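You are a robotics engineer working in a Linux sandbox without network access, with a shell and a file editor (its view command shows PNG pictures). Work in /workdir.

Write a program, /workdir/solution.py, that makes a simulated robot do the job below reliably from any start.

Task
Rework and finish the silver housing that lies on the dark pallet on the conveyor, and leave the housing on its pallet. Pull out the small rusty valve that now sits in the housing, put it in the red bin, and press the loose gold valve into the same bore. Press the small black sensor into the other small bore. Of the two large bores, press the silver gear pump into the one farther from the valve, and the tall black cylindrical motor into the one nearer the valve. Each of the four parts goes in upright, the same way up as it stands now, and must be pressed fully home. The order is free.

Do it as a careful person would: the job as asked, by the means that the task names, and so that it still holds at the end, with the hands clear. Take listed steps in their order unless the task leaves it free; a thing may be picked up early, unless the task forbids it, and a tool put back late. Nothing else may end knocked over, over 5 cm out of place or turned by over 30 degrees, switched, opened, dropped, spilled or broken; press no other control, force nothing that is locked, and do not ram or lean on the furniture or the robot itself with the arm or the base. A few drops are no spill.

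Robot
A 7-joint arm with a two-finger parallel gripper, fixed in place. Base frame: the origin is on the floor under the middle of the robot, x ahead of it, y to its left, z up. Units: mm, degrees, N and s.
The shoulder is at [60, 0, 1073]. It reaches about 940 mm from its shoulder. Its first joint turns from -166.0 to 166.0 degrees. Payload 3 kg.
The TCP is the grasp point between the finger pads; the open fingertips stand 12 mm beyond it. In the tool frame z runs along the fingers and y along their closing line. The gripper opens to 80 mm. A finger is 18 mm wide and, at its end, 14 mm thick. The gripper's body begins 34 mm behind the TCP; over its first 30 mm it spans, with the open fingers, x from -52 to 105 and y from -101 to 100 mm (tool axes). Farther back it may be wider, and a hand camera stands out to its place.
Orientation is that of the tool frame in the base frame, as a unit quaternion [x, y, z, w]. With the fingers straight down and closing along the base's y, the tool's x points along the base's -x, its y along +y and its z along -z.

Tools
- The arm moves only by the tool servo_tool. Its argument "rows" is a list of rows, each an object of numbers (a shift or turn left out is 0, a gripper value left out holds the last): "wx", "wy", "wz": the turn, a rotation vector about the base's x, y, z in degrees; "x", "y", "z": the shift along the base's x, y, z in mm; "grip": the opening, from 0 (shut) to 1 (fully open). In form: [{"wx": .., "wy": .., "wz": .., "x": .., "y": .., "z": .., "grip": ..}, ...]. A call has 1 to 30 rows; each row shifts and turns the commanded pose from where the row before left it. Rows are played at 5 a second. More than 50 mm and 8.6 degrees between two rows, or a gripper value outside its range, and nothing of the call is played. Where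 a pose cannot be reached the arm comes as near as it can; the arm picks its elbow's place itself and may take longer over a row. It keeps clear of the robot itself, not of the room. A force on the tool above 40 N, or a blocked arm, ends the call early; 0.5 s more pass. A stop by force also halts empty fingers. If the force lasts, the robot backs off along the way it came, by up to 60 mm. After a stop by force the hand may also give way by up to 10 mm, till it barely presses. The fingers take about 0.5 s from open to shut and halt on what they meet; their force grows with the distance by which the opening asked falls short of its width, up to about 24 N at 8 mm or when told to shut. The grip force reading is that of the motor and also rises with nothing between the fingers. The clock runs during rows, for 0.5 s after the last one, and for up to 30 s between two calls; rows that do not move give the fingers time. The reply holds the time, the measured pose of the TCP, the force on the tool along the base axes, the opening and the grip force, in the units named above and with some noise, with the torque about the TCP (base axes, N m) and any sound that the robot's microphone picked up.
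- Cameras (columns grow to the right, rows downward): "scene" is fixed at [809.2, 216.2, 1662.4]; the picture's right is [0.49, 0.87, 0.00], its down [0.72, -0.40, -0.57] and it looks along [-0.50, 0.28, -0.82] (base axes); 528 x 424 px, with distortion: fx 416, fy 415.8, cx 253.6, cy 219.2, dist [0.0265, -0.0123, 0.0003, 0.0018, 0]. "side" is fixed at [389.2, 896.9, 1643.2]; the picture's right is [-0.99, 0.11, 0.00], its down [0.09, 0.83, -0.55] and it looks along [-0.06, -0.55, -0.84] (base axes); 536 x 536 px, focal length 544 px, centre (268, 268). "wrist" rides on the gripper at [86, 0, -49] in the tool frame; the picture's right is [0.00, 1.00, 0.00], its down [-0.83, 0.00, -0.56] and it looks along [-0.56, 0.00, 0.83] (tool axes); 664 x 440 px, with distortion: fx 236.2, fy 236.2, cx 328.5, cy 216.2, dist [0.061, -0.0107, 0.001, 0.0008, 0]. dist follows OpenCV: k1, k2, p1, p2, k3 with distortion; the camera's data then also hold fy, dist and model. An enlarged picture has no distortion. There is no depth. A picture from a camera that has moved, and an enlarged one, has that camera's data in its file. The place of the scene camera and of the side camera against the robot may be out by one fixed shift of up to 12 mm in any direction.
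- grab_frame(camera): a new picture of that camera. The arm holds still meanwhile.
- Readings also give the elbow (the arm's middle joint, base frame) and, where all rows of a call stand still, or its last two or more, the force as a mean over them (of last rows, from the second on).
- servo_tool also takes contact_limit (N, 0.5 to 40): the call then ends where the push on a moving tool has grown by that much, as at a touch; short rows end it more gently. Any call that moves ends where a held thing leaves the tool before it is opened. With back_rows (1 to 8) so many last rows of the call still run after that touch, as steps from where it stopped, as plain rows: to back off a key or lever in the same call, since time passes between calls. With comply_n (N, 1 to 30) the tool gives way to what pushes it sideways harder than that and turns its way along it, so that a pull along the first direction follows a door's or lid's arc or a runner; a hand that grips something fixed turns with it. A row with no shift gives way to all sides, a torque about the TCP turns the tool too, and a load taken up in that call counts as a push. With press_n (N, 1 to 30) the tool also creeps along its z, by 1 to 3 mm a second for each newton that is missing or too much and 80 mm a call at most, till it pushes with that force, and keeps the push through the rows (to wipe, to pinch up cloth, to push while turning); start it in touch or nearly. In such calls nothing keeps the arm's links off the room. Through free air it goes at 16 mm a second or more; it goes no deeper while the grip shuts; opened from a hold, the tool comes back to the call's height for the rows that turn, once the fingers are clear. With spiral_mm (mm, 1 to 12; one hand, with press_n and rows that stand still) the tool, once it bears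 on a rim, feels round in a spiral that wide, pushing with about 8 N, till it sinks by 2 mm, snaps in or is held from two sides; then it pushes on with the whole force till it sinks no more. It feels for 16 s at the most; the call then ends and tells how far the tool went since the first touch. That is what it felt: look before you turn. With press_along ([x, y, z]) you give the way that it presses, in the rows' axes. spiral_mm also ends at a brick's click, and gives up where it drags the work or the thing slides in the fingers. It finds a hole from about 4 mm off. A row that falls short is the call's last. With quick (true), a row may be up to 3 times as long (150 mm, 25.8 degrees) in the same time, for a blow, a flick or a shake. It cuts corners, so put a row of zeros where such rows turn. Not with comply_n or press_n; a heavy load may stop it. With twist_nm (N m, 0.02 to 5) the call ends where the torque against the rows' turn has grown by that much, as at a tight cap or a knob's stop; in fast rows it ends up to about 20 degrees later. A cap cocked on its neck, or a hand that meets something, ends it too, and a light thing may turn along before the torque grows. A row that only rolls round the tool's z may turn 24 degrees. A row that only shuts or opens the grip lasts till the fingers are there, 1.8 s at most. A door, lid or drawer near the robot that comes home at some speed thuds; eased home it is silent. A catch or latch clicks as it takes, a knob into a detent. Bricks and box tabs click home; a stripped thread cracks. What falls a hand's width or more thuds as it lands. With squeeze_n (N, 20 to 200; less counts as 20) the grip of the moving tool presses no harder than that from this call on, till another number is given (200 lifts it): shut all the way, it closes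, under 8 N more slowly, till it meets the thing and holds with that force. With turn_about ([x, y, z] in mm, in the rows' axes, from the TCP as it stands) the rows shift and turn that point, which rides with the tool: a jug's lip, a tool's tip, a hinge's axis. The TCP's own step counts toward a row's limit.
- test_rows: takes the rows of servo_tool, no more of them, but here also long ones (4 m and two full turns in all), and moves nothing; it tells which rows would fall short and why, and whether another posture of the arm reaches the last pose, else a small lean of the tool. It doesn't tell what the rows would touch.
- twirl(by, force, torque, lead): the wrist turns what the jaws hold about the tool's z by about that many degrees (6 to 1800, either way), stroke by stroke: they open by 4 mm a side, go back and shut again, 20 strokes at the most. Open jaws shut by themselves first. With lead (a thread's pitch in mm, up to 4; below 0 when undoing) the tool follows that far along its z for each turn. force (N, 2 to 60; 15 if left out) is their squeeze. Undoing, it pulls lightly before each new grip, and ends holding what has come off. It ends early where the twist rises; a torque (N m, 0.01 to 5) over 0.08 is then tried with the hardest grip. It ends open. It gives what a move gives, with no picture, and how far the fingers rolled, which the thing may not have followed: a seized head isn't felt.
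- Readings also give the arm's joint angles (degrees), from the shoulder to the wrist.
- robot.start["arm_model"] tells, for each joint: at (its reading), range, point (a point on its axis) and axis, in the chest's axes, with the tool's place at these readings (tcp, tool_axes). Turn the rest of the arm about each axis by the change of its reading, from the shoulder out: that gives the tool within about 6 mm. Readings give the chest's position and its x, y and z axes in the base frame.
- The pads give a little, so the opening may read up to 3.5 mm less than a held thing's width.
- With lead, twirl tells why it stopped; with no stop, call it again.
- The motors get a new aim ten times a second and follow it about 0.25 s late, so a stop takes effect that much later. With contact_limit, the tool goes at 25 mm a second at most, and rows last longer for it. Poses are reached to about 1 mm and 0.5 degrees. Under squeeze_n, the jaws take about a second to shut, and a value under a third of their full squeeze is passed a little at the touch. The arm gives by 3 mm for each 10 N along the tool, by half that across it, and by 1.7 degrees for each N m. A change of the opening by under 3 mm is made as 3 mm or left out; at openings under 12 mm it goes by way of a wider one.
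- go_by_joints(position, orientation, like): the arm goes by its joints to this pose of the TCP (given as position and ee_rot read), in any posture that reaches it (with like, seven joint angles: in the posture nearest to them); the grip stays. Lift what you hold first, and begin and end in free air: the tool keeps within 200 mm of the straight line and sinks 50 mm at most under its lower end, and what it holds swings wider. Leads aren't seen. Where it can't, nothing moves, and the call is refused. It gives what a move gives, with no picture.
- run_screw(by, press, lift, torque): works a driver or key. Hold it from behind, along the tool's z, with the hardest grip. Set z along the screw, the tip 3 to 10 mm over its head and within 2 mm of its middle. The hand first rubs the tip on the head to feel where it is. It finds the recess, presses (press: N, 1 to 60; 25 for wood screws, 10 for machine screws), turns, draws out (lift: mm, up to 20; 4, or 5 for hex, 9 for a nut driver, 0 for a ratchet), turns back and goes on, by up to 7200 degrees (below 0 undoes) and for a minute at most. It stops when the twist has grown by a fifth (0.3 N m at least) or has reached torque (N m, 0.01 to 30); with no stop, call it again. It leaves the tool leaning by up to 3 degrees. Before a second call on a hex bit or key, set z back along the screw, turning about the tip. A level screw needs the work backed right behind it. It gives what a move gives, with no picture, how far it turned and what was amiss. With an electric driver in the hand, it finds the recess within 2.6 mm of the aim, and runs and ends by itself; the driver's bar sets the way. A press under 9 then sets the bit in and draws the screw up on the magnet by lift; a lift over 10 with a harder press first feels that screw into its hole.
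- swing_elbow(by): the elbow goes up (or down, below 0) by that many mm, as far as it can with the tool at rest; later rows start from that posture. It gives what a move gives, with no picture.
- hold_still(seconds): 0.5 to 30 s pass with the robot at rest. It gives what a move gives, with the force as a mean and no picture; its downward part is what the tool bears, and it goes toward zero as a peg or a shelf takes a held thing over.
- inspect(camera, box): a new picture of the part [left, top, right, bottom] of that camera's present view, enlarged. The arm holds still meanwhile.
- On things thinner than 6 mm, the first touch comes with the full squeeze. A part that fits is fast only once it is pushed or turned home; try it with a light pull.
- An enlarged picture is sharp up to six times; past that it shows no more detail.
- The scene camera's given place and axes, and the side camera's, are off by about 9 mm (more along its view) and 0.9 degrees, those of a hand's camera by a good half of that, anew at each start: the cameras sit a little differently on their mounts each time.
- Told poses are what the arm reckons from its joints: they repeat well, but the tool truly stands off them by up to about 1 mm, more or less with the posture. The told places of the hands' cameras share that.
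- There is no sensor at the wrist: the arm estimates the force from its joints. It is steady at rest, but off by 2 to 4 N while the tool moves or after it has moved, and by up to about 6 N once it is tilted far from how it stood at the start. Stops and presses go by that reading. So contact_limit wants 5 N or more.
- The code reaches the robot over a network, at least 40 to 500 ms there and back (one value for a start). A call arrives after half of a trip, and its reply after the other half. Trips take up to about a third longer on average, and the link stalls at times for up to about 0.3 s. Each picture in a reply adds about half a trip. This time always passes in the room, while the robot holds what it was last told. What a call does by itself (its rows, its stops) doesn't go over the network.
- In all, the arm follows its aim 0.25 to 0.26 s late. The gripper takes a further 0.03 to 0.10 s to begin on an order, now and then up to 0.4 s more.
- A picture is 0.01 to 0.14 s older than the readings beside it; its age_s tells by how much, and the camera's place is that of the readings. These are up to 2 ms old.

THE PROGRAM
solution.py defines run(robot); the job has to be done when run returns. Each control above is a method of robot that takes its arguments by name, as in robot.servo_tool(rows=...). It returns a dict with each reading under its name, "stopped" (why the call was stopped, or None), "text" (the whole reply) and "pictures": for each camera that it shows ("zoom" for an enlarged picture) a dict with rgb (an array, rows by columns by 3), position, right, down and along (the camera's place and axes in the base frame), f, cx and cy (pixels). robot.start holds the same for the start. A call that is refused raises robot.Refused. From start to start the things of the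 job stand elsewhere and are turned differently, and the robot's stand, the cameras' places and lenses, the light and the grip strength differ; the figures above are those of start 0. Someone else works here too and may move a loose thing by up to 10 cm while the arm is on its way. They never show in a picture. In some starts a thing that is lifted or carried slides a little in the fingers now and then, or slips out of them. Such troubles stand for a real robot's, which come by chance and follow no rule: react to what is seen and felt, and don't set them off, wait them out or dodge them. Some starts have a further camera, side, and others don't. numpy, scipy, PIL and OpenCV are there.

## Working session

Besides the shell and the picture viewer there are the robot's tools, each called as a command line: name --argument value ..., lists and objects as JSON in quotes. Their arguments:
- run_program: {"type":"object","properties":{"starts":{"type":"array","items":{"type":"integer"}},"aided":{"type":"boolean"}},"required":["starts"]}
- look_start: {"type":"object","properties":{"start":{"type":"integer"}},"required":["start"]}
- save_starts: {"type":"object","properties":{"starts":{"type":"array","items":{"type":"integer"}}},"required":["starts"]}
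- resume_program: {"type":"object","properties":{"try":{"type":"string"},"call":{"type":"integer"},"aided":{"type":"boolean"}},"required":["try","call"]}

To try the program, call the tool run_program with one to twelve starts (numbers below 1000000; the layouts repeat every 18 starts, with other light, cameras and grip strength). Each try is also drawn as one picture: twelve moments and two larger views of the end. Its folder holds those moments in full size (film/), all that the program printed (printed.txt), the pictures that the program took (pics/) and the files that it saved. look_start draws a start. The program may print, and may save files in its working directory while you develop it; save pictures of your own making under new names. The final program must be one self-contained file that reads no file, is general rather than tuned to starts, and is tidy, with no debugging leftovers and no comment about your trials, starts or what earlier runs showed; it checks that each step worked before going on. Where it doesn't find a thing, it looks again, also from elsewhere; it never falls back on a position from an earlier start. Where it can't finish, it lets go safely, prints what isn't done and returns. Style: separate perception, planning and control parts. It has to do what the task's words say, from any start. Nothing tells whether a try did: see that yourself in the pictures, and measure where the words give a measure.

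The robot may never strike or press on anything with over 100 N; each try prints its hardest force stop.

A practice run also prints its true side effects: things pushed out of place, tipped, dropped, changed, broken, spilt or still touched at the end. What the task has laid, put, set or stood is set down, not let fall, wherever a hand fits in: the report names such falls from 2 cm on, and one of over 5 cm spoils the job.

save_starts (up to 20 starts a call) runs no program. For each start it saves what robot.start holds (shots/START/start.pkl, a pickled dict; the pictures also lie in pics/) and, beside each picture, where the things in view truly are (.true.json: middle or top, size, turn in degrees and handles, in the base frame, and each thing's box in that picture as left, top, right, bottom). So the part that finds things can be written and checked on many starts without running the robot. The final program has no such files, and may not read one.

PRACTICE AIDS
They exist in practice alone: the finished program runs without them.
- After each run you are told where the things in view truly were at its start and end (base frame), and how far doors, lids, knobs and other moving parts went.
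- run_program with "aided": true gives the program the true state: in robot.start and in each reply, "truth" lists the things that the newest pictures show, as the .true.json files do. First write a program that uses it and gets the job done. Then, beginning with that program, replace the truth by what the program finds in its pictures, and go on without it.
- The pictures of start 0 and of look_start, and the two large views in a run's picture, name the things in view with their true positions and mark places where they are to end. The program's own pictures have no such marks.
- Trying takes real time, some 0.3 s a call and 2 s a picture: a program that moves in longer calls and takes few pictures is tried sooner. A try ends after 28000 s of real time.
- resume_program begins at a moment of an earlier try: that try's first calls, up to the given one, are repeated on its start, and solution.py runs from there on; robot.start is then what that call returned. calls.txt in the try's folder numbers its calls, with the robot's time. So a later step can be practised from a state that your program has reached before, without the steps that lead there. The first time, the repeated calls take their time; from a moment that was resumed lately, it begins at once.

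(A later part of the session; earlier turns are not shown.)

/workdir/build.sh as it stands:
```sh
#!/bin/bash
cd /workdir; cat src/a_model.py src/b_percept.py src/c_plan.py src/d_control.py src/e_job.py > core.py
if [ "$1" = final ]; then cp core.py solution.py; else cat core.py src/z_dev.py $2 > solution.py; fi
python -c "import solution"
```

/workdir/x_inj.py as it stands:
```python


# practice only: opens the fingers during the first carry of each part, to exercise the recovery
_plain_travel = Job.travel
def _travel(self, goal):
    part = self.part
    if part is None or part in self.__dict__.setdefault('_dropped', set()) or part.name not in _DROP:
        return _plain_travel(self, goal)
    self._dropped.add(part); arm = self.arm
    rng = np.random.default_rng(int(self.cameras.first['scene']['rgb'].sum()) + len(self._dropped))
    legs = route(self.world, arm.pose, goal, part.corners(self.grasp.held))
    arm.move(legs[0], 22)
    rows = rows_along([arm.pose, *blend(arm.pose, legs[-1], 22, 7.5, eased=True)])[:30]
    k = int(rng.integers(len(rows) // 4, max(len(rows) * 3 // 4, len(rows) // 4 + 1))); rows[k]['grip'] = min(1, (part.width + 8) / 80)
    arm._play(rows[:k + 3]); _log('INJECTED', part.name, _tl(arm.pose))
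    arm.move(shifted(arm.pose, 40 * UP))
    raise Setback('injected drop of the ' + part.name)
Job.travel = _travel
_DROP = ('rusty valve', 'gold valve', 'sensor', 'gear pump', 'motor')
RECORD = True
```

```bash
cd /workdir && cat src/c_plan.py
```

```text
# ======================================================================================
# Planning: from poses to grasps, routes and the order of work
# ======================================================================================

SHOULDER_AHEAD = 60.0
SHOULDER_HEIGHT = 1073.0
WRIST_BEHIND = 207.0       # the wrist's bend lies this far behind the TCP ...
WRIST_ASIDE = 88.0         # ... and this far off the tool's axis
WRIST_REACH = 708.0
TWIST_RANGE = (75.0, 375.0)        # of the tool's azimuth, from the bearing of the arm
ROOMY = 8.0                # a clearance that leaves nothing to wish for
TIGHT = 2.5                # a clearance that is accepted only for want of a better
TRAVEL_CLEARANCE = 20.0
TILTS = (0, -10, 10, -20, 20, -30, 30, -40, 40)
STEEP_TILTS = (0, -7, 7, -20, 20, -35, 35, 45, 55)
ROLLS = (0, -10, 10, -20, 20)
MOST_TILT = 62.0
# How far the fingertips pass the axis of a fallen part, and the cost of that.
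BITES = {12.0: 0.0, 7.5: 0.5, 5.0: 2.0, 2.5: 5.0, -1.0: 14.0}
SPINS = range(0, 360, 15)


def tool_pose(position, azimuth, tilt=0.0, roll=0.0):
    """The tool pointing down with its x along `azimuth`; `tilt` swings it towards its x."""
    result = pose(position)
    turn = Rotation.from_euler("ZXY", (azimuth, roll, -tilt), degrees=True)
    result[:3, :3] = turn.as_matrix() * (1, -1, -1)
    return result


def arm_bearing(position):
    return bearing(position - (SHOULDER_AHEAD, 0, 0))


def tool_state(tool):
    """Position, azimuth, tilt and roll. The azimuth's cut lies where the wrist cannot turn."""
    azimuth, roll, tilt = Rotation.from_matrix(tool[:3, :3] * (1, -1, -1)).as_euler("ZXY", True)
    return np.r_[tool[:3, 3], wrap(azimuth, arm_bearing(tool[:3, 3]) + 45), -tilt, roll]


def posture_key(tool):
    """Alike for poses that ask about the same of the arm."""
    return tuple(np.round(tool_state(tool) / (80, 80, 80, 25, 12, 12)))


def alike(tool, other):
    return gap(tool, other) < 12 and np.linalg.norm(turn_between(tool, other)) < 12


def blend(start, end, step, turn_step, eased=False):
    """Poses that lead from one to the other by steps of at most that size."""
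    first, last = tool_state(start), tool_state(end)
    steps = max(gap(start, end) / step, np.abs(last - first)[3:].sum() / turn_step, 1)
    count = int(np.ceil(steps * (np.pi / 2 if eased and steps > 1 else 1)))
    shares = np.arange(1, count + 1) / count
    shares = (1 - np.cos(np.pi * shares)) / 2 if eased else shares
    return [tool_pose(state[:3], *state[3:]) for state in first + np.outer(shares, last - first)]


def in_reach(tool):
    axis = tool[:3, 2]
    wrist = tool[:3, 3] - WRIST_BEHIND * axis - (SHOULDER_AHEAD, 0, SHOULDER_HEIGHT)
    along = wrist @ axis
    stretch = np.hypot(along, np.linalg.norm(wrist - along * axis) - WRIST_ASIDE)
    twist = wrap(bearing(tool[:3, 1]) + 90 - arm_bearing(tool[:3, 3]), 45)
    return stretch < WRIST_REACH and TWIST_RANGE[0] < twist < TWIST_RANGE[1]


def tip_depth(tool):
    """How far the fingertips reach below the TCP."""
    return FINGERTIP * -tool[2, 2] + FINGER_HALF_WIDTH * abs(tool[2, 0])


@lru_cache(None)
def hand_points(opening):
    """Points all over the fingers, and over the rest of the hand."""
    body = np.vstack([surface_points(HAND_BODY, 7), surface_points(WRIST, 15)])
    return surface_points(fingers(opening), 4), body


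class Obstacles:
    """Measures from points to a set of columns."""

    def __init__(self, columns):
        rows = [(*column.frame[:2, 3], *column.frame[:2, 0], *column.half, column.rounding,
                 column.top, column.bottom) for column in columns]
        self.table = np.array(rows, np.float32).T[..., None]

    def offsets(self, points):
        """For each column and point: how far it lies beside, and above or below, the column."""
        x, y, cos, sin, half_x, half_y, rounding, top, bottom = self.table
        points = points.astype(np.float32)
        east, north = points[:, 0] - x, points[:, 1] - y
        along = np.abs(cos * east + sin * north) - half_x
        across = np.abs(cos * north - sin * east) - half_y
        return (self._distance(along, across) - rounding,
                np.maximum(points[:, 2] - top, bottom - points[:, 2]))

    @staticmethod
    def _distance(first, second):
        outside = np.sqrt(np.maximum(first, 0) ** 2 + np.maximum(second, 0) ** 2)
        return outside + np.minimum(np.maximum(first, second), 0)

    def distances(self, points):
        return self._distance(*self.offsets(points)).min(0)

    def lift(self, points, clearance):
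        """How far the points have to rise to pass with this clearance."""
        aside, above = self.offsets(points)
        return float(np.where(aside < clearance, clearance - above, 0).max(initial=0))


class Stances:
    """Rates poses of the hand about a part: the lower the cost, the better."""

    def __init__(self, world, part):
        self.obstacles = Obstacles(world.obstacles(but=part) + world.machinery())
        self.conveyor = world.conveyor
        self._costs = {}

    def cost(self, tool, opening):
        key = (np.round(tool[:3] * (100, 100, 100, 2)) + 0).tobytes(), opening
        if key not in self._costs:
            self._costs[key] = self._rate(tool, opening)
        return self._costs[key]

    def _rate(self, tool, opening):
        finger_points, body_points = hand_points(opening)
        for points in (finger_points[::-8], body_points[::-8], finger_points):
            if self.obstacles.distances(carry(tool, points)).min() < 1:
                return np.inf
        if not (in_reach(tool) and in_reach(shifted(tool, 70 * UP))):
            return np.inf
        points = carry(tool, np.vstack([finger_points, body_points]))
        heights = points[:len(finger_points), 2]
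        heights[:] = np.maximum(heights, heights.min() + ROOMY)     # fingers may end near the ground
        clearance = self.obstacles.distances(points).min()
        if clearance < 1:
            return np.inf
        camera_aside = abs(wrap(bearing(tool[:3, 1]) + 180 - yaw_of(self.conveyor)))
        return max(ROOMY - clearance, 0) + 4 * max(TIGHT - clearance, 0) + 0.003 * camera_aside


@dataclass(frozen=True)
class Grasp:
    tool: np.ndarray
    held: np.ndarray       # the part's pose in the tool's frame, once the fingers are shut
    width: float
    opening: float
    cost: float = 0.0

    def loosened(self, part):
        """The opening at which the part is let go."""
        return max(part.opening, min(self.width + 12, FULL_OPENING))


@dataclass(frozen=True)
class Target:
    frame: np.ndarray
    cost: float
    final: bool = False    # whether this is where the job wants the part


@dataclass(frozen=True)
class Move:
    grasp: Grasp
    target: Target
    cost: float

    @property
    def release(self):
        return self.target.frame @ inverse(self.grasp.held)


def standing_grasps(part, frame):
    """Ways to take a standing part by its head."""
    for closing, tilt, (rank, tips) in itertools.product(part.closings, TILTS,
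                                                         enumerate(part.tip_heights)):
        tool = tool_pose(frame[:3, 3], yaw_of(frame) + closing + 90, tilt)
        tool = shifted(tool, UP * (tips + tip_depth(tool)))
        yield Grasp(tool, inverse(tool) @ frame, part.width, part.opening, 0.06 * abs(tilt) + rank)


def fallen_holds(part, frame, closing):
    """Where fingers that close along this direction can take a fallen part, which they square up.

    Gives the point on its axis, its pose and width in the fingers, and a cost.
    """
    axis = frame[:3, 2]
    skew = np.degrees(np.arcsin(np.clip(axis @ closing, -1, 1)))
    if abs(skew) > 77:
        yield part.middle(frame), frame, part.height, 3.0
    elif abs(skew) < 47:
        hinge = np.cross(closing, axis) / np.cos(np.radians(skew))
        holds = [(station, part.width, 0.5 * rank) for rank, station in enumerate(part.stations)]
        holds += [(14, 2 * part.stem_radius, 4.0), (5, 2 * part.stem_radius, 6.0)]
        for station, width, cost in holds:
            point = carry(frame, station * UP)
            yield point, turned(frame, point, skew * hinge), width, cost + 0.15 * abs(skew)


def fallen_grasps(part, frame):
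    """Ways to take a part that lies, leans or is upside down."""
    skin = carry(frame, part.skin)
    for spin, roll in itertools.product(SPINS, ROLLS):
        azimuth = bearing(frame[:3, 2]) + spin
        untilted = tool_pose((0, 0, 0), azimuth, 0, roll)[:3, :3]
        holds = list(fallen_holds(part, frame, untilted[:, 1]))
        for tilt in STEEP_TILTS:
            axes = tool_pose((0, 0, 0), azimuth, tilt, roll)
            tips = tip_depth(tool_pose((0, 0, 0), azimuth, tilt))
            for (point, squared, width, cost), bite in itertools.product(holds, BITES):
                ahead, aside, below = ((skin - point) @ untilted).T
                passed = (np.abs(ahead) < 11 + 0.25 * abs(tilt)) & (below < bite + 3)
                span = 2 * np.abs(aside[passed]).max() + 0.035 * abs(roll) * max(bite, 0)
                if span < FULL_OPENING - 8:
                    tool = shifted(axes, point + (bite - tips) * untilted[:, 2])
                    yield Grasp(tool, inverse(tool) @ squared, width,
                                min(3 * round(span / 3 + 3), FULL_OPENING),
                                cost + BITES[bite] + 0.03 * abs(tilt) + 0.15 * abs(roll))


def grasps(part, frame):
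    """Ways to take the part that keep it clear of the hand's body."""
    for grasp in (standing_grasps if stands(frame) else fallen_grasps)(part, frame):
        palm_room = PALM + part.corners(grasp.held)[:, 2].min()
        if palm_room > 2:
            yield replace(grasp, cost=grasp.cost + max(5 - palm_room, 0))


def spun(part, frame, ground):
    """Poses like this one that rest on this point, turned about the vertical in steps."""
    rise = part.middle(frame)[2] - part.corners(frame)[:, 2].min()
    moved = shifted(frame, ground + rise * UP - part.middle(frame))
    return [turned(moved, ground, spin * UP) for spin in SPINS]


def room_for(part, frame, columns):
    """Whether the part can come down to this pose between these columns."""
    points = carry(frame, part.skin)
    points[:, 2] = np.maximum(points[:, 2], points[:, 2].min() + 4)
    return not columns or Obstacles(columns).distances(points).min() > 1


def seat_targets(world, part, frame):
    """Poses in the part's bore, and a little short of home in case the hand cannot get down."""
    seat = upright(world.seat(world.bores[part])[:3, 3], yaw_of(frame))
    fallen = [footprint(other, place) for other, place in world.parts.items()
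              if other is not part and not stands(place)]
    if not room_for(part, seat, fallen) or part is VALVE and world.in_bore(OLD_VALVE):
        return []
    return [Target(place, 0.6 * short, True) for short in (0, 6, 12)
            for place in spun(part, seat, seat[:3, 3] + short * UP)]


def bin_targets(world, part, frame):
    """Poses on the bin's floor, and a little over it in case the hand cannot get down."""
    return [Target(place, 0.5 * spot[2] + 0.01 * np.linalg.norm(spot[:2]), True)
            for spot in block((-50, -35, -20, 0, 25), (-15, 0, 15), (0, 6, 14, 28))
            for place in spun(part, frame, carry(world.bin, spot + BIN_FLOOR * UP))]


def job_targets(world, part, frame):
    return (bin_targets if part is OLD_VALVE else seat_targets)(world, part, frame)


def standing_targets(world, part, frame, cost):
    """Poses in which the part stands free on the pallet."""
    columns = world.obstacles(but=part)
    return [Target(place, cost + 0.002 * gap(place, frame))
            for spot in carry(world.conveyor, block(range(-100, 101, 25), (-105, 105), (0,)))
            if room_for(part, upright(spot), columns)
            for place in spun(part, upright(spot, yaw_of(frame)), spot)]


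def lying_targets(world, part, frame, cost):
    """Poses on the pallet from which a fallen part can be taken so as to set it upright."""
    if lean_of(frame) < 135:
        hinge = upright((0, 0, 0), bearing(frame[:3, 2]))[:3, 1]
        flats = [turned(frame, frame[:3, 3], (90 - lean_of(frame)) * hinge)]
    else:
        flats = [pose(turn=(0, 90, 0)) @ pose(turn=roll * UP) for roll in range(0, 360, 90)]
    columns, stances, targets = world.obstacles(but=part), Stances(world, part), []
    spots = carry(world.conveyor, block(range(-90, 91, 45), (-115, -100, 100, 115), (0,)))
    for flat, spot in itertools.product(flats, spots):
        for place in spun(part, flat, spot):
            tool = tool_pose(carry(place, part.stations[0] * UP), bearing(-place[:3, 2]), 45)
            retake = stances.cost(shifted(tool, 9 * UP), part.opening)
            if retake < np.inf and room_for(part, place, columns):
                targets.append(Target(place, cost + retake + 0.002 * gap(place, frame)))
    return targets


def spare_targets(world, part, frame):
    """Places on the pallet from which the part can be taken again."""
    if stands(frame):
        return standing_targets(world, part, frame, 50)
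    extra = 40 if part is OLD_VALVE else 0
    return (standing_targets(world, part, frame, 10 + extra)
            + lying_targets(world, part, frame, 15 + extra))


def all_targets(world, part, frame):
    targets = job_targets(world, part, frame)
    return targets if stands(frame) else targets + spare_targets(world, part, frame)


def moves(world, part, options, targets, in_hand=False):
    """The ways to bring a part to one of the targets by one of the grasps, cheapest first.

    A way waits in the queue under the least that it can cost, and is rated once it comes first.
    """
    def rate_pick(cost, grasp):
        cost += 0 if in_hand else stances.cost(grasp.tool, grasp.opening)
        if cost < np.inf:
            axes = (frames @ inverse(grasp.held))[:, :3, :3]
            tilts = np.degrees(np.arccos(np.clip(-axes[:, 2, 2], -1, 1)))
            turns = np.arccos(np.clip(((axes * grasp.tool[:3, :3]).sum((1, 2)) - 1) / 2, -1, 1))
            least = cost + costs + 0.5 * turns + 0.1 * np.maximum(tilts - 40, 0)
            usable = np.flatnonzero((tilts < MOST_TILT) & (np.abs(axes[:, 2, 1]) < 0.4))
            offer(Move(grasp, targets[index], least[index])
                  for index in usable[least[usable].argsort()])

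    def offer(rest):
        for move in itertools.islice(rest, 1):
            heapq.heappush(queue, (move.cost, next(tickets), rate_release, (move, rest)))

    def rate_release(cost, entry):
        move, rest = entry
        cost += stances.cost(move.release, move.grasp.loosened(part))
        if cost < np.inf:
            cost += 0.003 * abs(tool_state(move.release)[3] - tool_state(move.grasp.tool)[3])
            heapq.heappush(queue, (cost, next(tickets), None, replace(move, cost=cost)))
        offer(rest)

    stances, tickets = Stances(world, part), itertools.count()
    frames = np.array([target.frame for target in targets])
    costs = np.array([target.cost for target in targets])
    queue = sorted((grasp.cost, next(tickets), rate_pick, grasp) for grasp in options if targets)
    while queue:
        cost, _, rate, entry = heapq.heappop(queue)
        if rate is None:
            yield entry
        else:
            rate(cost, entry)


def next_part(world, waiting):
    """A fallen part, or else the part to begin with so that the hand has room for all of them."""
    @lru_cache(None)
    def cost(part, before):
        parts = {other: world.seat(world.bores[other]) if other in before else frame
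                 for other, frame in world.parts.items()
                 if not (other is OLD_VALVE and other in before)}
        later = replace(world, parts=parts)
        options = moves(later, part, grasps(part, parts[part]), job_targets(later, part, parts[part]))
        return next((move.cost for move in options), 100)

    for part in waiting:
        if not stands(world.parts[part]) or part is not OLD_VALVE and world.in_bore(part):
            return part
    best_total, best = np.inf, waiting[0]
    for order in itertools.permutations(waiting):
        if OLD_VALVE in order and VALVE in order[:order.index(OLD_VALVE)]:
            continue
        total = 0
        for position, part in enumerate(order):
            total += max(cost(part, frozenset(order[:position])) - 4, 0)
            if total > best_total - 1:
                break
        else:
            best_total, best = total, order[0]
    return best


def travel_obstacles(world, load):
    """An empty hand keeps above whatever may stand on the pallet; a load passes what is known."""
    if load is not None:
        return Obstacles(world.obstacles())
    tallest = SEAT_HEIGHT + MOTOR.height
    return Obstacles(world.obstacles() + [slab(world.conveyor, (-150, 150), (-150, 150), tallest)])


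def route(world, start, goal, load=None):
    """Waypoints up from the start and across to a pose over the goal.

    `load` gives the points of a held part in the tool's frame.
    """
    points = np.vstack(hand_points(FULL_OPENING))[::3]
    points = points if load is None else np.vstack([points, load])
    below, machinery = travel_obstacles(world, load), Obstacles(world.machinery())
    line = world.conveyor
    first, last = tool_state(start), tool_state(goal)
    detour = carry(line, (carry(inverse(line), first[:3])[0], -70, first[2] - line[2, 3]))
    halfway = carry(line, (carry(inverse(line), last[:3])[0], -40, last[2] - line[2, 3]))
    options = []
    for vias in ([], [tool_pose(halfway, (first[3] + last[3]) / 2)], [tool_pose(detour, first[3])]):
        legs = [start, *vias, goal]
        path = [start] + [tool for one, other in zip(legs, legs[1:])
                          for tool in blend(one, other, 20, 12)]
        height = max([tool[2, 3] + lift for tool in path
                      if (lift := below.lift(carry(tool, points), TRAVEL_CLEARANCE)) > 0], default=0)
        path, legs = ([at_height(tool, max(tool[2, 3], height)) for tool in poses]
                      for poses in (path, legs))
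        intrusion = sum(max(0, -machinery.distances(carry(tool, points)).min()) for tool in path)
        if intrusion == 0:
            return legs
        options.append((intrusion, legs))
    return min(options, key=lambda option: option[0])[1]


def viewing_pose(world, target, side, distance, slant, tilt=0.0):
    """The hand camera at this distance from the target, `side` degrees round from the robot's side.

    Gives None where the hand cannot go.
    """
    azimuth = yaw_of(world.conveyor) - 90 + side
    eye = carry(upright(target, azimuth) @ pose(turn=(0, slant, 0)), distance * UP)
    tool = tool_pose(eye, azimuth, tilt) @ pose(-HAND_CAMERA)
    points = np.vstack(hand_points(FULL_OPENING))
    lift = travel_obstacles(world, None).lift(carry(tool, points), TRAVEL_CLEARANCE)
    tool = shifted(tool, lift * UP)
    free = Obstacles(world.machinery()).distances(carry(tool, points)).min() > TIGHT
    return tool if free and in_reach(tool) else None


def viewing_poses(world, target, sides, distance, slant):
    """A pose for each side from which the target can be looked at."""
    poses = []
    for side in sides:
        choices = (viewing_pose(world, target, side, distance, slant, tilt) for tilt in (0, -20, 15))
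        poses += itertools.islice((tool for tool in choices if tool is not None), 1)
    return poses


def ring_of_views(world, target):
    """Poses all round a point, those from the robot's side first."""
    poses = []
    for side in (0, 70, -60, 130, -120, 35, -30):
        poses += (viewing_poses(world, target, [side], 190, 25)
                  or viewing_poses(world, target, [side], 230, 48))
    return poses


def calibration_poses(world):
    """Views of the housing that differ in twist, tilt and distance."""
    middle = carry(world.housing, RIM_HEIGHT * UP)
    poses = [viewing_pose(world, middle, *view) for view in (
        (0, 280, 22, 0), (0, 240, 45, -25), (0, 220, 10, 15), (-60, 220, 25, 0), (45, 240, 40, -15),
        (90, 210, 25, 0), (150, 210, 20, 0))]
    return [tool for tool in poses if tool is not None]


def survey_poses(world):
    """Views that between them show the pallet and the way to the bin from several sides."""
    to_bin = carry(inverse(world.conveyor), world.bin[:3, 3])[0]
    views = ((0, -60, 320, 25), (0, 0, 330, 30), (0, 90, 320, 25), (0.6 * to_bin, 45, 300, 25),
             (to_bin, 0, 300, 25))
    return [tool for along, side, distance, slant in views
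            for tool in viewing_poses(world, carry(world.conveyor, (along, 0, 0)), [side], distance,
                                      slant)]


def resting_points(world, part):
    """Where the middle of a fallen part may be."""
    points = carry(world.conveyor, block(range(-450, 600, 4), range(-160, 280, 4), (0,)))
    points[:, 2] -= heights_over_ground(world, points)
    return np.vstack([points + height * UP
                      for height in np.arange(part.radius - 4, part.height / 2 + 30, 4)])


def heights_over_ground(world, points):
    aside, above = Obstacles(world.supports()).offsets(points)
    return np.where(aside <= 0.5, above, np.inf).min(0)


def settled(world, part, frame):
    """The pose made level and set on its support, if it is nearly so."""
    if stands(frame):
        frame = upright(part.middle(frame) - part.shape.middle, yaw_of(frame))
    if abs(lean_of(frame) - 88) < 10:
        lowest = carry(frame, part.stations[0] * UP) - part.width / 2 * UP
    else:
        lowest = min(part.corners(frame), key=lambda corner: corner[2])
    hover = heights_over_ground(world, lowest[None])[0]
    return shifted(frame, -hover * UP) if abs(hover) < 4.5 else frame


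def rest_pose(world):
    """A pose well clear of everything, where the arm can change its posture."""
    return tool_pose(carry(world.conveyor, (0, -170, 300)), yaw_of(world.conveyor) + 270)


def lookouts(tool):
    """Poses near the start, drawn in towards the robot, that change what all cameras see."""
    state = tool_state(tool)
    for swing in (0, -30, 30):
        frame = upright((SHOULDER_AHEAD, 0, 0), arm_bearing(state[:3]) + swing)
        yield tool_pose(carry(frame, (370, 0, state[2])), yaw_of(frame) + 180, -15)


def pressing_pose(world, part, point, like):
    """The pose in which the shut fingertips touch this point from above, turned nearly as `like`."""
    stances, azimuth = Stances(world, part), tool_state(like)[3]
    options = []
    for spin, tilt in itertools.product(SPINS, TILTS):
        tool = tool_pose(point, azimuth + spin, tilt)
        tool = tool @ pose((FINGER_HALF_WIDTH * np.sign(tilt), 0, -FINGERTIP))
        options.append((0.1 * abs(tilt) + 0.01 * abs(wrap(spin)), tool))
    best_cost, best = np.inf, None
    for cost, tool in sorted(options, key=lambda option: option[0]):
        if cost < best_cost and (cost := cost + stances.cost(shifted(tool, 2 * UP), 0)) < best_cost:
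            best_cost, best = cost, tool
    return best
```

```bash
cd /workdir && cat src/d_control.py src/z_dev.py
```

```text
# ======================================================================================
# Control: the arm, the gripper and the cameras
# ======================================================================================

MOST_ROWS = 30
TOUCH = 8.0
PRESS = 28.0


def rows_along(poses):
    names = ("x", "y", "z", "wx", "wy", "wz")
    return [dict(zip(names, map(float, (*(end - start)[:3, 3], *turn_between(start, end)))))
            for start, end in zip(poses, poses[1:])]


class Arm:
    """Moves the tool. Each move starts from the measured pose, so that errors do not add up."""

    def __init__(self, robot):
        self.robot, self.reading = robot, robot.start

    @property
    def pose(self):
        result = pose(self.reading["position"])
        result[:3, :3] = Rotation.from_quat(self.reading["ee_rot"]).as_matrix()
        return result

    @property
    def opening(self):
        return self.reading["width"]

    def turn_to(self, goal):
        return np.linalg.norm(turn_between(self.pose, goal))

    def _play(self, rows, **options):
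        """Plays the rows and tells why they were stopped, if they were."""
        for first in range(0, len(rows), MOST_ROWS):
            self.reading = self.robot.servo_tool(rows=rows[first:first + MOST_ROWS], **options)
            if self.reading["stopped"]:
                break
        return self.reading["stopped"]

    def can_follow(self, waypoints):
        poses = [self.pose]
        for waypoint in waypoints:
            poses += blend(poses[-1], waypoint, 400, 60)
        return "fall short" not in self.robot.test_rows(rows=rows_along(poses)[:MOST_ROWS])["text"]

    @property
    def twisted(self):
        """Whether the shoulder has turned far away from where the hand is."""
        return abs(wrap(self.reading["joint angles"][0] - arm_bearing(self.pose[:3, 3]))) > 75

    def untwist(self, goal):
        """Goes by the joints to this pose in free air, in a posture like that at the start."""
        self.reading = self.robot.go_by_joints(
            position=goal[:3, 3].tolist(), like=list(self.robot.start["joint angles"]),
            orientation=Rotation.from_matrix(goal[:3, :3]).as_quat().tolist())

    def move(self, goal, step=35.0, tolerance=3.0):
        """Goes through free air until the goal is reached within the tolerance."""
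        for _ in range(4):
            if gap(self.pose, goal) < tolerance and self.turn_to(goal) < 0.6 * tolerance:
                return
            poses = [self.pose, *blend(self.pose, goal, step, 7.5, eased=True)]
            if stop := self._play(rows_along(poses)):
                raise Setback(f"a move was stopped: {stop}")
            if "out of reach" in self.reading["text"]:
                break
        if gap(self.pose, goal) > max(6, tolerance) or self.turn_to(goal) > max(6, tolerance):
            raise OutOfReach("the arm does not reach where it has to go")

    def feel(self, goal, force=TOUCH, step=2.0):
        """Goes slowly towards the goal. Tells whether it met that much resistance on the way."""
        poses = [self.pose, *blend(self.pose, goal, step, 2)]
        stop = self._play(rows_along(poses), contact_limit=force)
        if stop and "left the tool" in stop:
            raise Setback("the part left the fingers")
        return bool(stop)

    def grip(self, opening):
        self._play([{"grip": opening / FULL_OPENING}])


@lru_cache(None)
def hand_shape(opening):
    return Shape(*fingers(opening + 1)[:4], HAND_BODY[0] * (0.65, 1, 1), spacing=100)


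class Cameras:
    """Takes pictures and knows where they were taken from."""

    def __init__(self, robot, arm):
        self.robot, self.arm = robot, arm
        self.first = robot.start["pictures"]
        self.on_tool = inverse(arm.pose) @ camera_pose(self.first["wrist"])
        self.mount = np.eye(4)

    def lens(self, name="wrist", tool=None):
        """The camera's geometry, with the tool where it is or at this pose."""
        tool = self.arm.pose if tool is None else tool
        blockers = [(hand_shape(round(self.arm.opening)), tool)]
        if name == "wrist":
            return Lens(self.first[name], tool @ self.on_tool, self.mount, blockers)
        return Lens(self.first[name], camera_pose(self.first[name]), np.eye(4), blockers)

    def wide(self, name="wrist"):
        lens = self.lens(name)
        return View(self.robot.grab_frame(camera=name)["pictures"][name], lens.mount, lens.blockers)

    def close_up(self, points, margin, name="wrist"):
        """An enlarged picture of these points with so many mm around them."""
        lens = self.lens(name)
        pixels = lens.project(points)
        low, high = pixels.min(0), pixels.max(0)
        border = margin * lens.scale(points.mean(0))
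        size = np.clip(high - low + 2 * border, lens.size / 6, lens.size)
        corner = np.clip((low + high - size) / 2, 0, lens.size - size)
        reply = self.robot.inspect(camera=name, box=[int(side) for side in (*corner, *corner + size)])
        return View(reply["pictures"]["zoom"], lens.mount, lens.blockers)


# ---------------- dev tail ----------------
import time as _t, pickle as _pk, builtins as _b, traceback as _tb
_run = run
_LOG = None; _JOB = [None]; _REC = []; _TRUTH = {}
def _log(*a):
    j = _JOB[0]
    _b.print('%6.1f' % (j.arm.reading['time_s'] if j else 0), *a, file=_LOG, flush=True)
def _loc(f):
    w = _JOB[0].world
    if w is None: return np.round(f[:3, 3], 1)
    g = inverse(w.conveyor) @ f
    return '(%.1f %.1f %.1f|y%.0f l%.1f)' % (*g[:3, 3], yaw_of(g), lean_of(g))
def _tl(f):
    s = tool_state(f); w = _JOB[0].world
    return '[%.1f %.1f %.1f az%.1f t%.1f r%.1f]' % (*(carry(inverse(w.conveyor), s[:3]) if w else s[:3]), *s[3:])
_NAMES = {'rusty valve': 'rusty valve with a torn seal', 'gold valve': 'non-return valve', 'sensor': 'clutch sensor', 'gear pump': 'gear pump', 'motor': 'pump motor'}
def _err(part, f):
    t = _TRUTH.get(_NAMES[part.name])
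    if not t: return ''
    return 'err %s tilt %s' % (np.round(carry(f, UP * part.height / 2) - t['centre'], 1), t['tilt'])
def _draw(tag, view, shape, f, others=()):
    im = (255 * (view.rgb / 255) ** .7).astype(np.uint8)
    for q in view.outline(shape, f, others)[1]: cv2.circle(im, tuple(np.round(q * 16).astype(int).tolist()), 14, (255, 0, 255), -1, cv2.LINE_AA, 4)
    cv2.putText(im, tag, (4, 22), 0, .7, (0, 255, 0), 2)
    _draw.n += 1; cv2.imwrite('ov_%03d.jpg' % _draw.n, im[..., ::-1], [1, 80]); return '#%d' % _draw.n
_draw.n = 0
def _pic(v): return dict(rgb=v.rgb, size=v.size, focal=v.focal, centre=v.centre, dist=v.distortion, told=v.told, mount=v.mount)
def _wrap(owner, name, after=None, before=None):
    f = owner[name] if isinstance(owner, dict) else getattr(owner, name)
    def g(*a, **k):
        if before: before(*a, **k)
        t = _t.process_time(); r = f(*a, **k)
        if after: after(r, _t.process_time() - t, *a, **k)
        return r
    if isinstance(owner, dict): owner[name] = g
    else: setattr(owner, name, g)
def _install(G):
    _wrap(Job, '__init__', lambda r, t, s, *a: _JOB.__setitem__(0, s))
    _wrap(G, 'sight_housing', lambda r, t, v, g: _log('sight_housing %.2f' % r[0], np.round(r[1][:3, 3], 1), round(yaw_of(r[1]), 1), 'cpu%.1f' % t))
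    _wrap(G, 'calibrate', lambda r, t, *a: _log('calibrate %.2f' % r[0], np.round(r[1][:3, 3], 1), round(yaw_of(r[1]), 2), np.round(r[2][:3, 3], 1), np.round(turn_between(np.eye(4), r[2]), 2)))
    for n in ('sight_part', 'sight_fallen'):
        if n in G: _wrap(G, n, lambda r, t, p, g, V, o, n=n: _log(' ', n, p.name, '%.2f' % r[0], _loc(r[1]), 'moved %.1f' % (gap(g, r[1]) if g.ndim == 2 else -1), _err(p, r[1]), _draw('%s %.2f' % (p.name, r[0]), V[-1], p.shape, r[1], o), 'cpu%.1f' % t))
    def held(r, t, p, tool, h, v, o, ms):
        d = (tool @ r[1])[:3, 3] - (tool @ h)[:3, 3]
        _log('  held', ms, p.name, '%.2f' % r[0], _loc(tool @ r[1]), 'foot change', np.round(d, 1), _err(p, tool @ r[1]), _draw('held %.2f' % r[0], v, p.shape, tool @ r[1], o), 'cpu%.1f' % t)
        if RECORD: _REC.append(dict(kind='held', part=p.name, tool=tool, held=h, view=_pic(v), opening=_JOB[0].arm.opening, truth=dict(_TRUTH), housing=_JOB[0].world.housing))
    _wrap(G, 'sight_held', held)
    _wrap(G, 'sight_bin', lambda r, t, g, v, o=(): _log('  bin %.2f' % r[0], _loc(r[1]), _draw('bin %.2f' % r[0], v, BIN, r[1], o)))
    _wrap(G, 'next_part', lambda r, t, *a: _log('NEXT', r.name, 'cpu%.1f' % t))
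    _wrap(Scout, 'check_housing', lambda r, t, s, *a: _log('  housing', r, np.round(s.world.housing[:3, 3], 2), round(yaw_of(s.world.housing), 2)))
    _wrap(Fitter, 'choose', lambda r, t, *a, **k: _log('move cost %.1f' % r.cost, r.target.final, r.grasp.width, r.grasp.opening, _tl(r.grasp.tool), _tl(r.release), 'cpu%.1f' % t))
    _wrap(Fitter, 'touch', lambda r, t, s, p, pt, *a: _log('touch', p and p.name, 'rise %.1f' % (r - pt[2])))
    _wrap(Arm, 'feel', lambda r, t, s, g, *a, **k: _log('  feel', r, _tl(s.pose), 'goal', _tl(g), s.reading['wrist_force'], s.opening))
    _wrap(Arm, 'grip', lambda r, t, s, o: _log('  grip', o, s.opening, _tl(s.pose)) if o == 0 else None)
    _wrap(Arm, 'untwist', lambda r, t, s, g: _log('UNTWISTED', s.reading['joint angles']), lambda s, g: _log('untwist from', s.reading['joint angles'], _tl(s.pose)))
    _wrap(Arm, 'can_follow', lambda r, t, *a: None if r else _log('  cannot follow'))
    _wrap(Arm, '_play', lambda r, t, s, *a, **k: _log('  !!', _tl(s.pose), [l for l in s.reading['text'].split('\n') if 'reach' in l or 'heard' in l or 'stopped' in l]) if (r and 'contact_limit' not in k) or 'heard' in s.reading['text'] or 'out of reach' in s.reading['text'] else None)
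class _Spy:
    def __init__(s, r): s._r = r; s.start = r.start; s.Refused = r.Refused
    def __getattr__(s, n):
        f = getattr(s._r, n)
        def g(**k):
            r = f(**k)
            if r.get('pictures'): _TRUTH.update({x['name']: x for x in r.get('truth') or []})
            return r
        return g
RECORD = True
def print(*a):
    _b.print(*a); _log('PRINT', *a)
def run(robot):
    global _LOG
    _LOG = open('log.txt', 'w'); np.set_printoptions(suppress=True)
    if not hasattr(_install, 'done'): _install(globals()); _install.done = 1
    try: _run(_Spy(robot))
    except Exception: _log(_tb.format_exc()); raise
    finally:
        if _REC: _pk.dump(_REC, open('rec.pkl', 'wb'))
```

```bash
cd /workdir && cat src/b_percept.py
```

```text
# ======================================================================================
# Perception: from pictures to poses
# ======================================================================================

SURE = 0.4                 # edge support from which a pose counts as seen
CERTAIN = 0.5              # ... and from which no better one is looked for
# How far a fitted pose may stray from its guess: three shifts, then three turns.
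RESTING = np.array([3, 3, 0.01, 0.01, 0.01, 8])
TUMBLED = np.array([4, 4, 4, 10, 10, 10])
MOUNT_ERROR = np.array([5, 5, 12, 0.7, 0.7, 0.7])
NO_SHIFT = np.zeros((1, 3))


def nudge(step):
    return pose(step[:3], step[3:6])


def level_shifts(reach, step):
    return block(*[np.arange(-reach, reach + step / 2, step)] * 2, (0,))


def camera_pose(picture):
    result = np.eye(4)
    result[:3] = np.column_stack([picture[key] for key in ("right", "down", "along", "position")])
    return result


def edge_directions(image, blur):
    """The image's edges as a complex field: twice their normal's angle, saturating in size."""
    smooth = cv2.GaussianBlur(image, (0, 0), blur)
    gradient = cv2.Sobel(smooth, cv2.CV_32F, 1, 0) + 1j * cv2.Sobel(smooth, cv2.CV_32F, 0, 1)
    energy = (np.abs(gradient) ** 2).sum(2)
    floor = max(4 * np.median(energy[energy > 0]) if energy.any() else 0, 0.05 / blur ** 2)
    return ((gradient ** 2).sum(2) / (energy + floor)).astype(np.complex64)


class Lens:
    """A camera's geometry. `mount` corrects its told pose; `blockers` may stand in its way."""

    def __init__(self, picture, told, mount, blockers=()):
        self.size = np.array(picture["rgb"].shape[1::-1])
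        self.focal = np.array([picture["f"], picture.get("fy", picture["f"])])
        self.centre = np.array([picture["cx"], picture["cy"]])
        self.distortion = np.array(picture.get("dist", np.zeros(5)), float)
        self.told, self.mount, self.blockers = told, mount, blockers

    @property
    def camera(self):
        return self.told @ self.mount

    @property
    def eye(self):
        return self.camera[:3, 3]

    def project(self, points, mount=None):
        camera = self.camera if mount is None else self.told @ mount
        local = (np.asarray(points, float) - camera[:3, 3]) @ camera[:3, :3]
        x, y = np.moveaxis(np.clip(local[..., :2] / local[..., 2:].clip(1), -1.7, 1.7), -1, 0)
        k1, k2, p1, p2, k3 = self.distortion
        r2 = x * x + y * y
        radial = 1 + r2 * (k1 + r2 * (k2 + r2 * k3))
        bent = np.stack([x * radial + 2 * p1 * x * y + p2 * (r2 + 2 * x * x),
                         y * radial + p1 * (r2 + 2 * y * y) + 2 * p2 * x * y], -1)
        return self.centre + self.focal * bent

    def on_level(self, pixel, z):
        """The point at height z that shows at this pixel."""
        flat = ((np.array(pixel, float) - self.centre) / self.focal).reshape(1, 1, 2)
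        ray = self.camera[:3, :3] @ np.append(cv2.undistortPoints(flat, np.eye(3),
                                                                  self.distortion), 1)
        return self.eye + ray * (z - self.eye[2]) / min(ray[2], -0.1)

    def scale(self, point):
        """Pixels per mm at this point."""
        return self.focal[0] / max((point - self.eye) @ self.camera[:3, 2], 20)

    def shows(self, pixels):
        return ((pixels > 2) & (pixels < self.size - 3)).all(-1)

    def outline(self, shape, frame, others=()):
        """The shape's edge points that show here (shape's frame), their pixels and normals."""
        points, tangents = shape.outline(carry(inverse(frame), self.eye))
        placed = carry(frame, points)
        pixels = self.project(placed)
        along = self.project(carry(frame, points + 0.1 * tangents)) - pixels
        length = np.linalg.norm(along, axis=1)
        keep = self.shows(pixels) & (length > 0.03 * self.scale(frame[:3, 3]))
        for blocker, place in (*self.blockers, *others):
            back = inverse(place)
            keep &= ~blocker.hides(carry(back, placed), carry(back, self.eye))
        return points[keep], pixels[keep], along[keep, ::-1] * (-1, 1) / length[keep, None]

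    def share_in_view(self, shape, frame, others=()):
        whole, _ = shape.outline(carry(inverse(frame), self.eye))
        return len(self.outline(shape, frame, others)[0]) / max(len(whole), 1)


class View(Lens):
    """A picture with the geometry of its camera."""

    def __init__(self, picture, mount, blockers=()):
        super().__init__(picture, camera_pose(picture), mount, blockers)
        self.rgb = picture["rgb"]
        self.tones = np.log(self.rgb.astype(np.float32) + 25)
        self._fields = {}

    @cached_property
    def smooth(self):
        return cv2.GaussianBlur(self.tones, (0, 0), 0.9)

    def edges(self, blur):
        blur = max(0.8, round(2 * blur) / 2)
        if blur not in self._fields:
            self._fields[blur] = edge_directions(self.tones, blur)
        return self._fields[blur]

    def edges_near(self, pixels, normals, reach):
        """For each pixel the best edge within reach along its normal, and whether there is one."""
        steps = np.arange(-np.ceil(reach) - 1, np.ceil(reach) + 1.1, 0.5)
        profile = 0
        for aside in (-1.5, 0, 1.5):
            start = pixels + aside * normals[:, ::-1] * (-1, 1)
            line = (start[:, None] + steps[:, None] * normals[:, None]).astype(np.float32)
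            profile = profile + cv2.remap(self.smooth, line, None, cv2.INTER_LINEAR,
                                          borderMode=cv2.BORDER_REPLICATE) / 3
        slope = 2 * np.linalg.norm(np.gradient(profile, axis=1), axis=2)
        peaks = (slope[:, 1:-1] >= slope[:, :-2]) & (slope[:, 1:-1] > slope[:, 2:])
        merit = peaks * np.sqrt(slope[:, 1:-1]) * np.exp(-0.5 * (steps[1:-1] / reach) ** 2)
        best = merit.argmax(1) + 1
        found = (merit.max(1) > 0) & (slope[np.arange(len(pixels)), best] > 0.03)
        return pixels + steps[best, None] * normals, found

    def level_edges(self, grid):
        """The picture's edges as they lie on a level grid of points, and where that is in view."""
        pixels = self.project(grid).astype(np.float32)
        cell = self.scale(grid[len(grid) // 2, len(grid) // 2]) * (grid[0, 1, 0] - grid[0, 0, 0])
        image = cv2.GaussianBlur(self.tones, (0, 0), 0.4 * cell) if cell > 1.2 else self.tones
        flat = cv2.remap(image, pixels, None, cv2.INTER_LINEAR, borderMode=cv2.BORDER_REPLICATE)
        shown = self.shows(pixels)
        return edge_directions(flat * shown[..., None], 1.0) * shown, shown

    def red_patches(self):
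        """The convex outlines of the red patches, largest first."""
        red, green, blue = np.moveaxis(cv2.blur(self.rgb.astype(np.float32), (3, 3)), 2, 0)
        mask = (red > 1.6 * np.maximum(green, blue) + 10) & (green < 1.35 * blue + 8)
        mask = cv2.morphologyEx(mask.astype(np.uint8), cv2.MORPH_CLOSE, np.ones((7, 7)))
        contours, _ = cv2.findContours(mask, cv2.RETR_EXTERNAL, cv2.CHAIN_APPROX_SIMPLE)
        hulls = [cv2.convexHull(contour)[:, 0].astype(np.float32) for contour in contours]
        return sorted((hull for hull in hulls if cv2.contourArea(hull) > 200),
                      key=cv2.contourArea, reverse=True)


def edge_support(shape, frame, views, others=(), blur=0.2, shifts=NO_SHIFT):
    """How well the pictures' edges bear out the pose after each shift: 0 by chance, 1 at best."""
    total, count = np.zeros(len(shifts)), 0
    for view in views:
        points, _, normals = view.outline(shape, frame, others)
        pixels = view.project(carry(frame, points) + shifts[:, None])
        column, row = np.moveaxis(np.clip(pixels.round(), 0, view.size - 1).astype(int), -1, 0)
        edges = view.edges(blur * view.scale(frame[:3, 3]))[row, column]
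        total += (edges * (normals[:, 0] - 1j * normals[:, 1]) ** 2).real.sum(1)
        count += len(points)
    return total / max(count, 60)


def best_guess(shape, frames, shifts, views, others=(), blur=0.6):
    """Of these poses, each moved by each shift, the one that the pictures bear out best."""
    scores = np.array([edge_support(shape, frame, views, others, blur, shifts) for frame in frames])
    frame, shift = np.unravel_index(scores.argmax(), scores.shape)
    return shifted(frames[frame], shifts[shift])


def fit_edges(shape, views, state, spread, others=(), reaches=(1.5, 1.0, 0.6, 0.4)):
    """Draws the shape's edges onto the pictures' edges, looking ever less far for them.

    `state` makes the shape's pose and a camera mount (None: as it is) of a vector, whose
    entries are expected to lie within `spread` of zero. Returns the best state.
    """
    vector = np.zeros(len(spread))
    for reach in reaches:
        frame, mount = state(vector)
        matches = []
        for view in views:
            view.mount = view.mount if mount is None else mount
            points, pixels, normals = view.outline(shape, frame, others)
            if len(points):
                scale = view.scale(carry(frame, points.mean(0)))
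                targets, found = view.edges_near(pixels, normals, max(reach * scale, 1.2))
                matches.append((view, points[found], targets[found], normals[found] / scale))
        if not matches:
            break

        def misses(trial):
            place, camera = state(trial)
            return np.concatenate([
                ((view.project(carry(place, points), camera) - targets) * normals).sum(1)
                for view, points, targets, normals in matches])

        miss = misses(vector)
        slopes = np.column_stack([(misses(vector + 0.01 * unit) - miss) / 0.01
                                  for unit in np.eye(len(vector))])
        step = np.zeros(len(vector))
        for _ in range(6):
            weighted = slopes.T / (1 + ((miss + slopes @ step) / (0.4 * reach)) ** 2)
            step = -np.linalg.solve(weighted @ slopes + np.diag(spread ** -2.0),
                                    weighted @ miss + vector * spread ** -2.0)
        vector = vector + step
    return state(vector)


def fit_pose(shape, guess, views, spread, others=(), blur=0.2):
    """The pose near the guess that the pictures show, after its edge support."""
    def state(step):
        return shifted(turned(guess, middle, step[3:]), step[:3]), None

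    middle = carry(guess, shape.middle)
    frame, _ = fit_edges(shape, views, state, spread, others, np.array([7, 5, 3, 2]) * blur)
    return edge_support(shape, frame, views, others, blur)[0], frame


def match_layers(layers, views, centre, half, yaws, step, count=1, allowed=None):
    """Searches a level square for a pattern of level edges. Gives the best (score, pose) pairs."""
    axis = np.arange(-half, half + step / 2, step)
    grid = np.stack([*np.meshgrid(axis, axis), np.zeros((len(axis),) * 2)], -1) + centre
    size = cv2.getOptimalDFTSize(len(axis) + int(90 / step))
    spectra = []
    for height, _, _ in layers:
        edges, seen = zip(*[view.level_edges(grid + height * UP) for view in views])
        edges = sum(edges) / np.maximum(sum(seen), min(len(views), 1.5))
        spectra.append(fft2(edges.astype(np.complex64), (size, size)))
    best, best_yaw = np.full(grid.shape[:2], -1.0), np.zeros(grid.shape[:2])
    for yaw in yaws:
        spin, product = np.exp(1j * np.radians(yaw)), 0
        for spectrum, (_, points, tangents) in zip(spectra, layers):
            spots = (points[:, 0] + 1j * points[:, 1]) * spin / step
            kernel = np.zeros((size, size), np.complex64)
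            np.add.at(kernel, (spots.imag.round().astype(int), spots.real.round().astype(int)),
                      -((tangents[:, 0] + 1j * tangents[:, 1]) * spin) ** 2)
            product = product + spectrum * fft2(kernel).conj()
        score = ifft2(product).real[:len(axis), :len(axis)]
        best_yaw[score > best] = yaw
        best = np.maximum(best, score)
    best /= sum(len(points) for _, points, _ in layers)
    if allowed is not None:
        best *= allowed(grid.reshape(-1, 3)).reshape(best.shape)
    found = []
    for _ in range(count):
        row, column = np.unravel_index(best.argmax(), best.shape)
        found.append((best[row, column], upright(grid[row, column], best_yaw[row, column])))
        cv2.circle(best, (int(column), int(row)), int(12 / step), -1, -1)
    return [(score, frame) for score, frame in found if score > 0.1]


def spot_housing(view, height):
    """Scored guesses at the housing in a wide picture."""
    middle = view.on_level(view.centre, height)
    return match_layers(HOUSING.layers(), [view], middle, 500, range(0, 360, 5), 2.0, 2)


def sight_housing(view, guess):
    """The housing's pose as a closer picture from an uncalibrated camera shows it."""
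    found = [match for rise in range(-45, 46, 15)
             for match in match_layers(HOUSING.layers(), [view], guess[:3, 3] + rise * UP, 150,
                                       range(0, 360, 3), 1.25)]
    _, frame = max(found, key=lambda match: match[0], default=(0, guess))
    for blur in (0.6, 0.3):
        support, frame = fit_pose(HOUSING, frame, [view], np.array([4, 4, 15, 1, 1, 3]), blur=blur)
    return support, upright(frame[:3, 3], yaw_of(frame))


def calibrate(sightings, housing, mount, height_doubt):
    """The housing's pose and the hand camera's mount that agree best with all sightings.

    A sighting is a view with the pixels at which it shows the housing's corners.
    """
    def state(vector):
        return housing @ nudge(vector), mount @ nudge(vector[6:])

    def misses(vector):
        frame, camera = state(vector)
        corners = carry(frame, HOUSING.rim_corners)
        return np.concatenate([vector / spread] + [
            (view.project(corners, camera) - pixels).ravel() / view.scale(frame[:3, 3])
            for view, pixels in sightings])

    spread = np.r_[30, 30, height_doubt, 0.01, 0.01, 5, MOUNT_ERROR]
    rough = least_squares(misses, np.zeros(12), loss="soft_l1").x
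    views = [view for view, _ in sightings]
    frame, camera = fit_edges(HOUSING, views, lambda step: state(rough + step), spread)
    return edge_support(HOUSING, frame, views, blur=0.3)[0], frame, camera


def spot_standing(part, views, centre, allowed):
    """Scored guesses at the part, standing on a level."""
    layers = [layer for layer in part.shape.layers() if layer[0] > part.height - 25]
    return match_layers(layers, views, centre, 220, range(0, part.period, 10), 1.0, 3, allowed)


def sight_part(part, guess, views, others):
    """The part's pose if it rests about as guessed, after its edge support."""
    middle = part.middle(guess)
    spins, ends = (range(0, part.period, 6), (0, 180)) if stands(guess) else ((0, -5, 5), (0,))
    frames = [turned(guess, middle, spin * UP) for spin in spins]
    frame = best_guess(part.shape, frames, level_shifts(6, 0.75), views, others)
    fits = [fit_pose(part.shape, turned(frame, part.middle(frame), end * UP), views, RESTING, others)
            for end in ends]
    return max(fits, key=lambda fit: fit[0])


def novelty(before, after, blur):
    """Where a picture differs from an earlier one from the same place, from 0 to 1."""
    near = np.ones((3, 3))
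    now = after.smooth - np.median(after.smooth - before.smooth, axis=(0, 1))
    excess = np.maximum(now - cv2.dilate(before.smooth, near), cv2.erode(before.smooth, near) - now)
    return cv2.GaussianBlur((excess.max(2) > 0.1).astype(np.float32), (0, 0), blur)


def spot_changes(part, befores, afters, points):
    """Those of the points at which several pictures have changed, the clearest first."""
    votes = []
    for before, after in zip(befores, afters):
        pixels = after.project(points)
        column, row = np.clip(pixels.round(), 0, after.size - 1).astype(int).T
        votes.append(novelty(before, after, part.height / 5)[row, column] * after.shows(pixels))
    votes = np.sort(votes, axis=0)
    scores = np.sqrt(votes[-1] * votes[-2]) + votes[:-2].sum(0) / 2
    while scores.max() > 0.1:
        best = points[scores.argmax()]
        yield best
        scores[np.linalg.norm(points - best, axis=1) < part.height / 2 + 15] = 0


def attitudes(part):
    """Poses with the part's middle at the origin that cover all the ways in which it can point."""
    for lean in range(0, 181, 15):
        for heading in np.linspace(0, 360, int(23 * np.sin(np.radians(lean))) + 1, endpoint=False):
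            for roll in range(0, part.period, 30):
                yield (pose(turn=heading * UP) @ pose(turn=(0, lean, 0))
                       @ upright(-part.shape.middle, roll))


class Matcher:
    """Scores a pose near a centre in one picture, under many shifts at once."""

    def __init__(self, view, centre, cell, shifts):
        self.view, self.shrink = view, 1 / (cell * view.scale(centre))
        small = cv2.resize(view.tones, None, fx=self.shrink, fy=self.shrink,
                           interpolation=cv2.INTER_AREA)
        self.size = np.array(small.shape[:2]) + 24
        self.spectrum = fft2(edge_directions(small, 0.8), self.size)
        moved = (view.project(centre + shifts) - view.project(centre)) * self.shrink
        self.cells = tuple((moved.round().astype(int)[:, ::-1] % self.size).T)

    def scores(self, shape, frame):
        _, pixels, normals = self.view.outline(shape, frame)
        kernel = np.zeros(self.size, np.complex64)
        np.add.at(kernel, tuple((pixels * self.shrink).astype(int)[:, ::-1].T),
                  (normals[:, 0] + 1j * normals[:, 1]) ** 2)
        return ifft2(self.spectrum * fft2(kernel).conj()).real[self.cells] / max(len(pixels), 60)


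def sight_fallen(part, centre, views, others):
    """The part's pose near this point, however it points, after its edge support."""
    cell, reach = part.height / 32, 20 + part.height / 6
    steps = np.arange(-reach, reach, cell)
    shifts = block(steps, steps, steps[np.abs(steps) < 22])
    matchers = [Matcher(view, centre, cell, shifts) for view in views]
    fits = []
    for attitude in attitudes(part):
        frame = shifted(attitude, centre)
        scores = sum(matcher.scores(part.shape, frame) for matcher in matchers)
        fits.append((scores.max(), shifted(frame, shifts[scores.argmax()])))
    for kept, blur in ((60, cell / 2), (15, cell / 4), (5, 0.2)):
        fits = [fit_pose(part.shape, frame, views, TUMBLED, others, blur)
                for _, frame in heapq.nlargest(kept, fits, key=lambda fit: fit[0])]
    return max(fits, key=lambda fit: fit[0])


def sight_held(part, tool, held, view, others, most_swing):
    """The part's pose in the tool's frame: as before, unless it has clearly slid or swung."""
    def refined(guess):
        frame, _ = fit_edges(
            part.shape, [view],
            lambda step: (tool @ nudge(step) @ guess @ upright((0, 0, 0), step[6]), None), spread,
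            others)
        return edge_support(part.shape, frame, [view], others)[0], inverse(tool) @ frame

    play = most_swing / 12
    spread = np.array([0.3 * play, 0.3, 0.3 * play, 0.2, 0.5 * play, 0.2, 5])
    pinch = carry(held, -held[:3, 2] @ held[:3, 3] * UP)
    frames = [tool @ turned(held, pinch, (0, swing, 0))
              for swing in np.arange(-most_swing, most_swing + 1, 1.5)]
    across = np.cross(tool[:3, 1], UP)
    slides = np.array([down * UP + aside * across for down in np.arange(-26, 7, 0.75)
                       for aside in np.arange(1 - play, play)])
    moved = refined(inverse(tool) @ best_guess(part.shape, frames, slides, [view], others))
    support, _ = refined(held)
    return moved if moved[0] > support + 0.1 else (support, held)


def spot_bin(view, floor):
    """Poses of the bin, standing at this height, that would show as the picture's red patches."""
    def misfit(state, patch):
        pixels = view.project(carry(upright((*state[:2], floor), state[2]), BIN.corners))
        hull = cv2.convexHull(np.clip(pixels, 0, view.size).astype(np.float32))
        shared, _ = cv2.intersectConvexConvex(hull, patch)
        return 1 - shared / (cv2.contourArea(hull) + cv2.contourArea(patch) - shared)

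    for patch in view.red_patches()[:3]:
        middle = view.on_level((patch.min(0) + patch.max(0)) / 2, floor + 45)[:2]
        starts = [np.array([*middle, yaw]) for yaw in range(0, 360, 45)]
        fits = [minimize(misfit, start, (patch,), "Nelder-Mead", tol=0.2,
                         options={"initial_simplex": start + 15 * np.eye(4, 3)})
                for start in starts]
        best = min(fits, key=lambda fit: fit.fun)
        if best.fun < 0.5:
            yield upright((*best.x[:2], floor), best.x[2])


def sight_bin(guess, view, others=()):
    frames = [guess @ upright((0, 0, 0), end + spin) for end in (0, 180) for spin in (-3, 0, 3)]
    frame = best_guess(BIN, frames, level_shifts(9, 1.5), [view], others, blur=1.5)
    return fit_pose(BIN, frame, [view], RESTING, others, blur=0.6)
```

```bash
cd /workdir && ./build.sh dev x_inj.py && ls runs | tail -3
```

```text
016_start35
017_start20
018_start5
```

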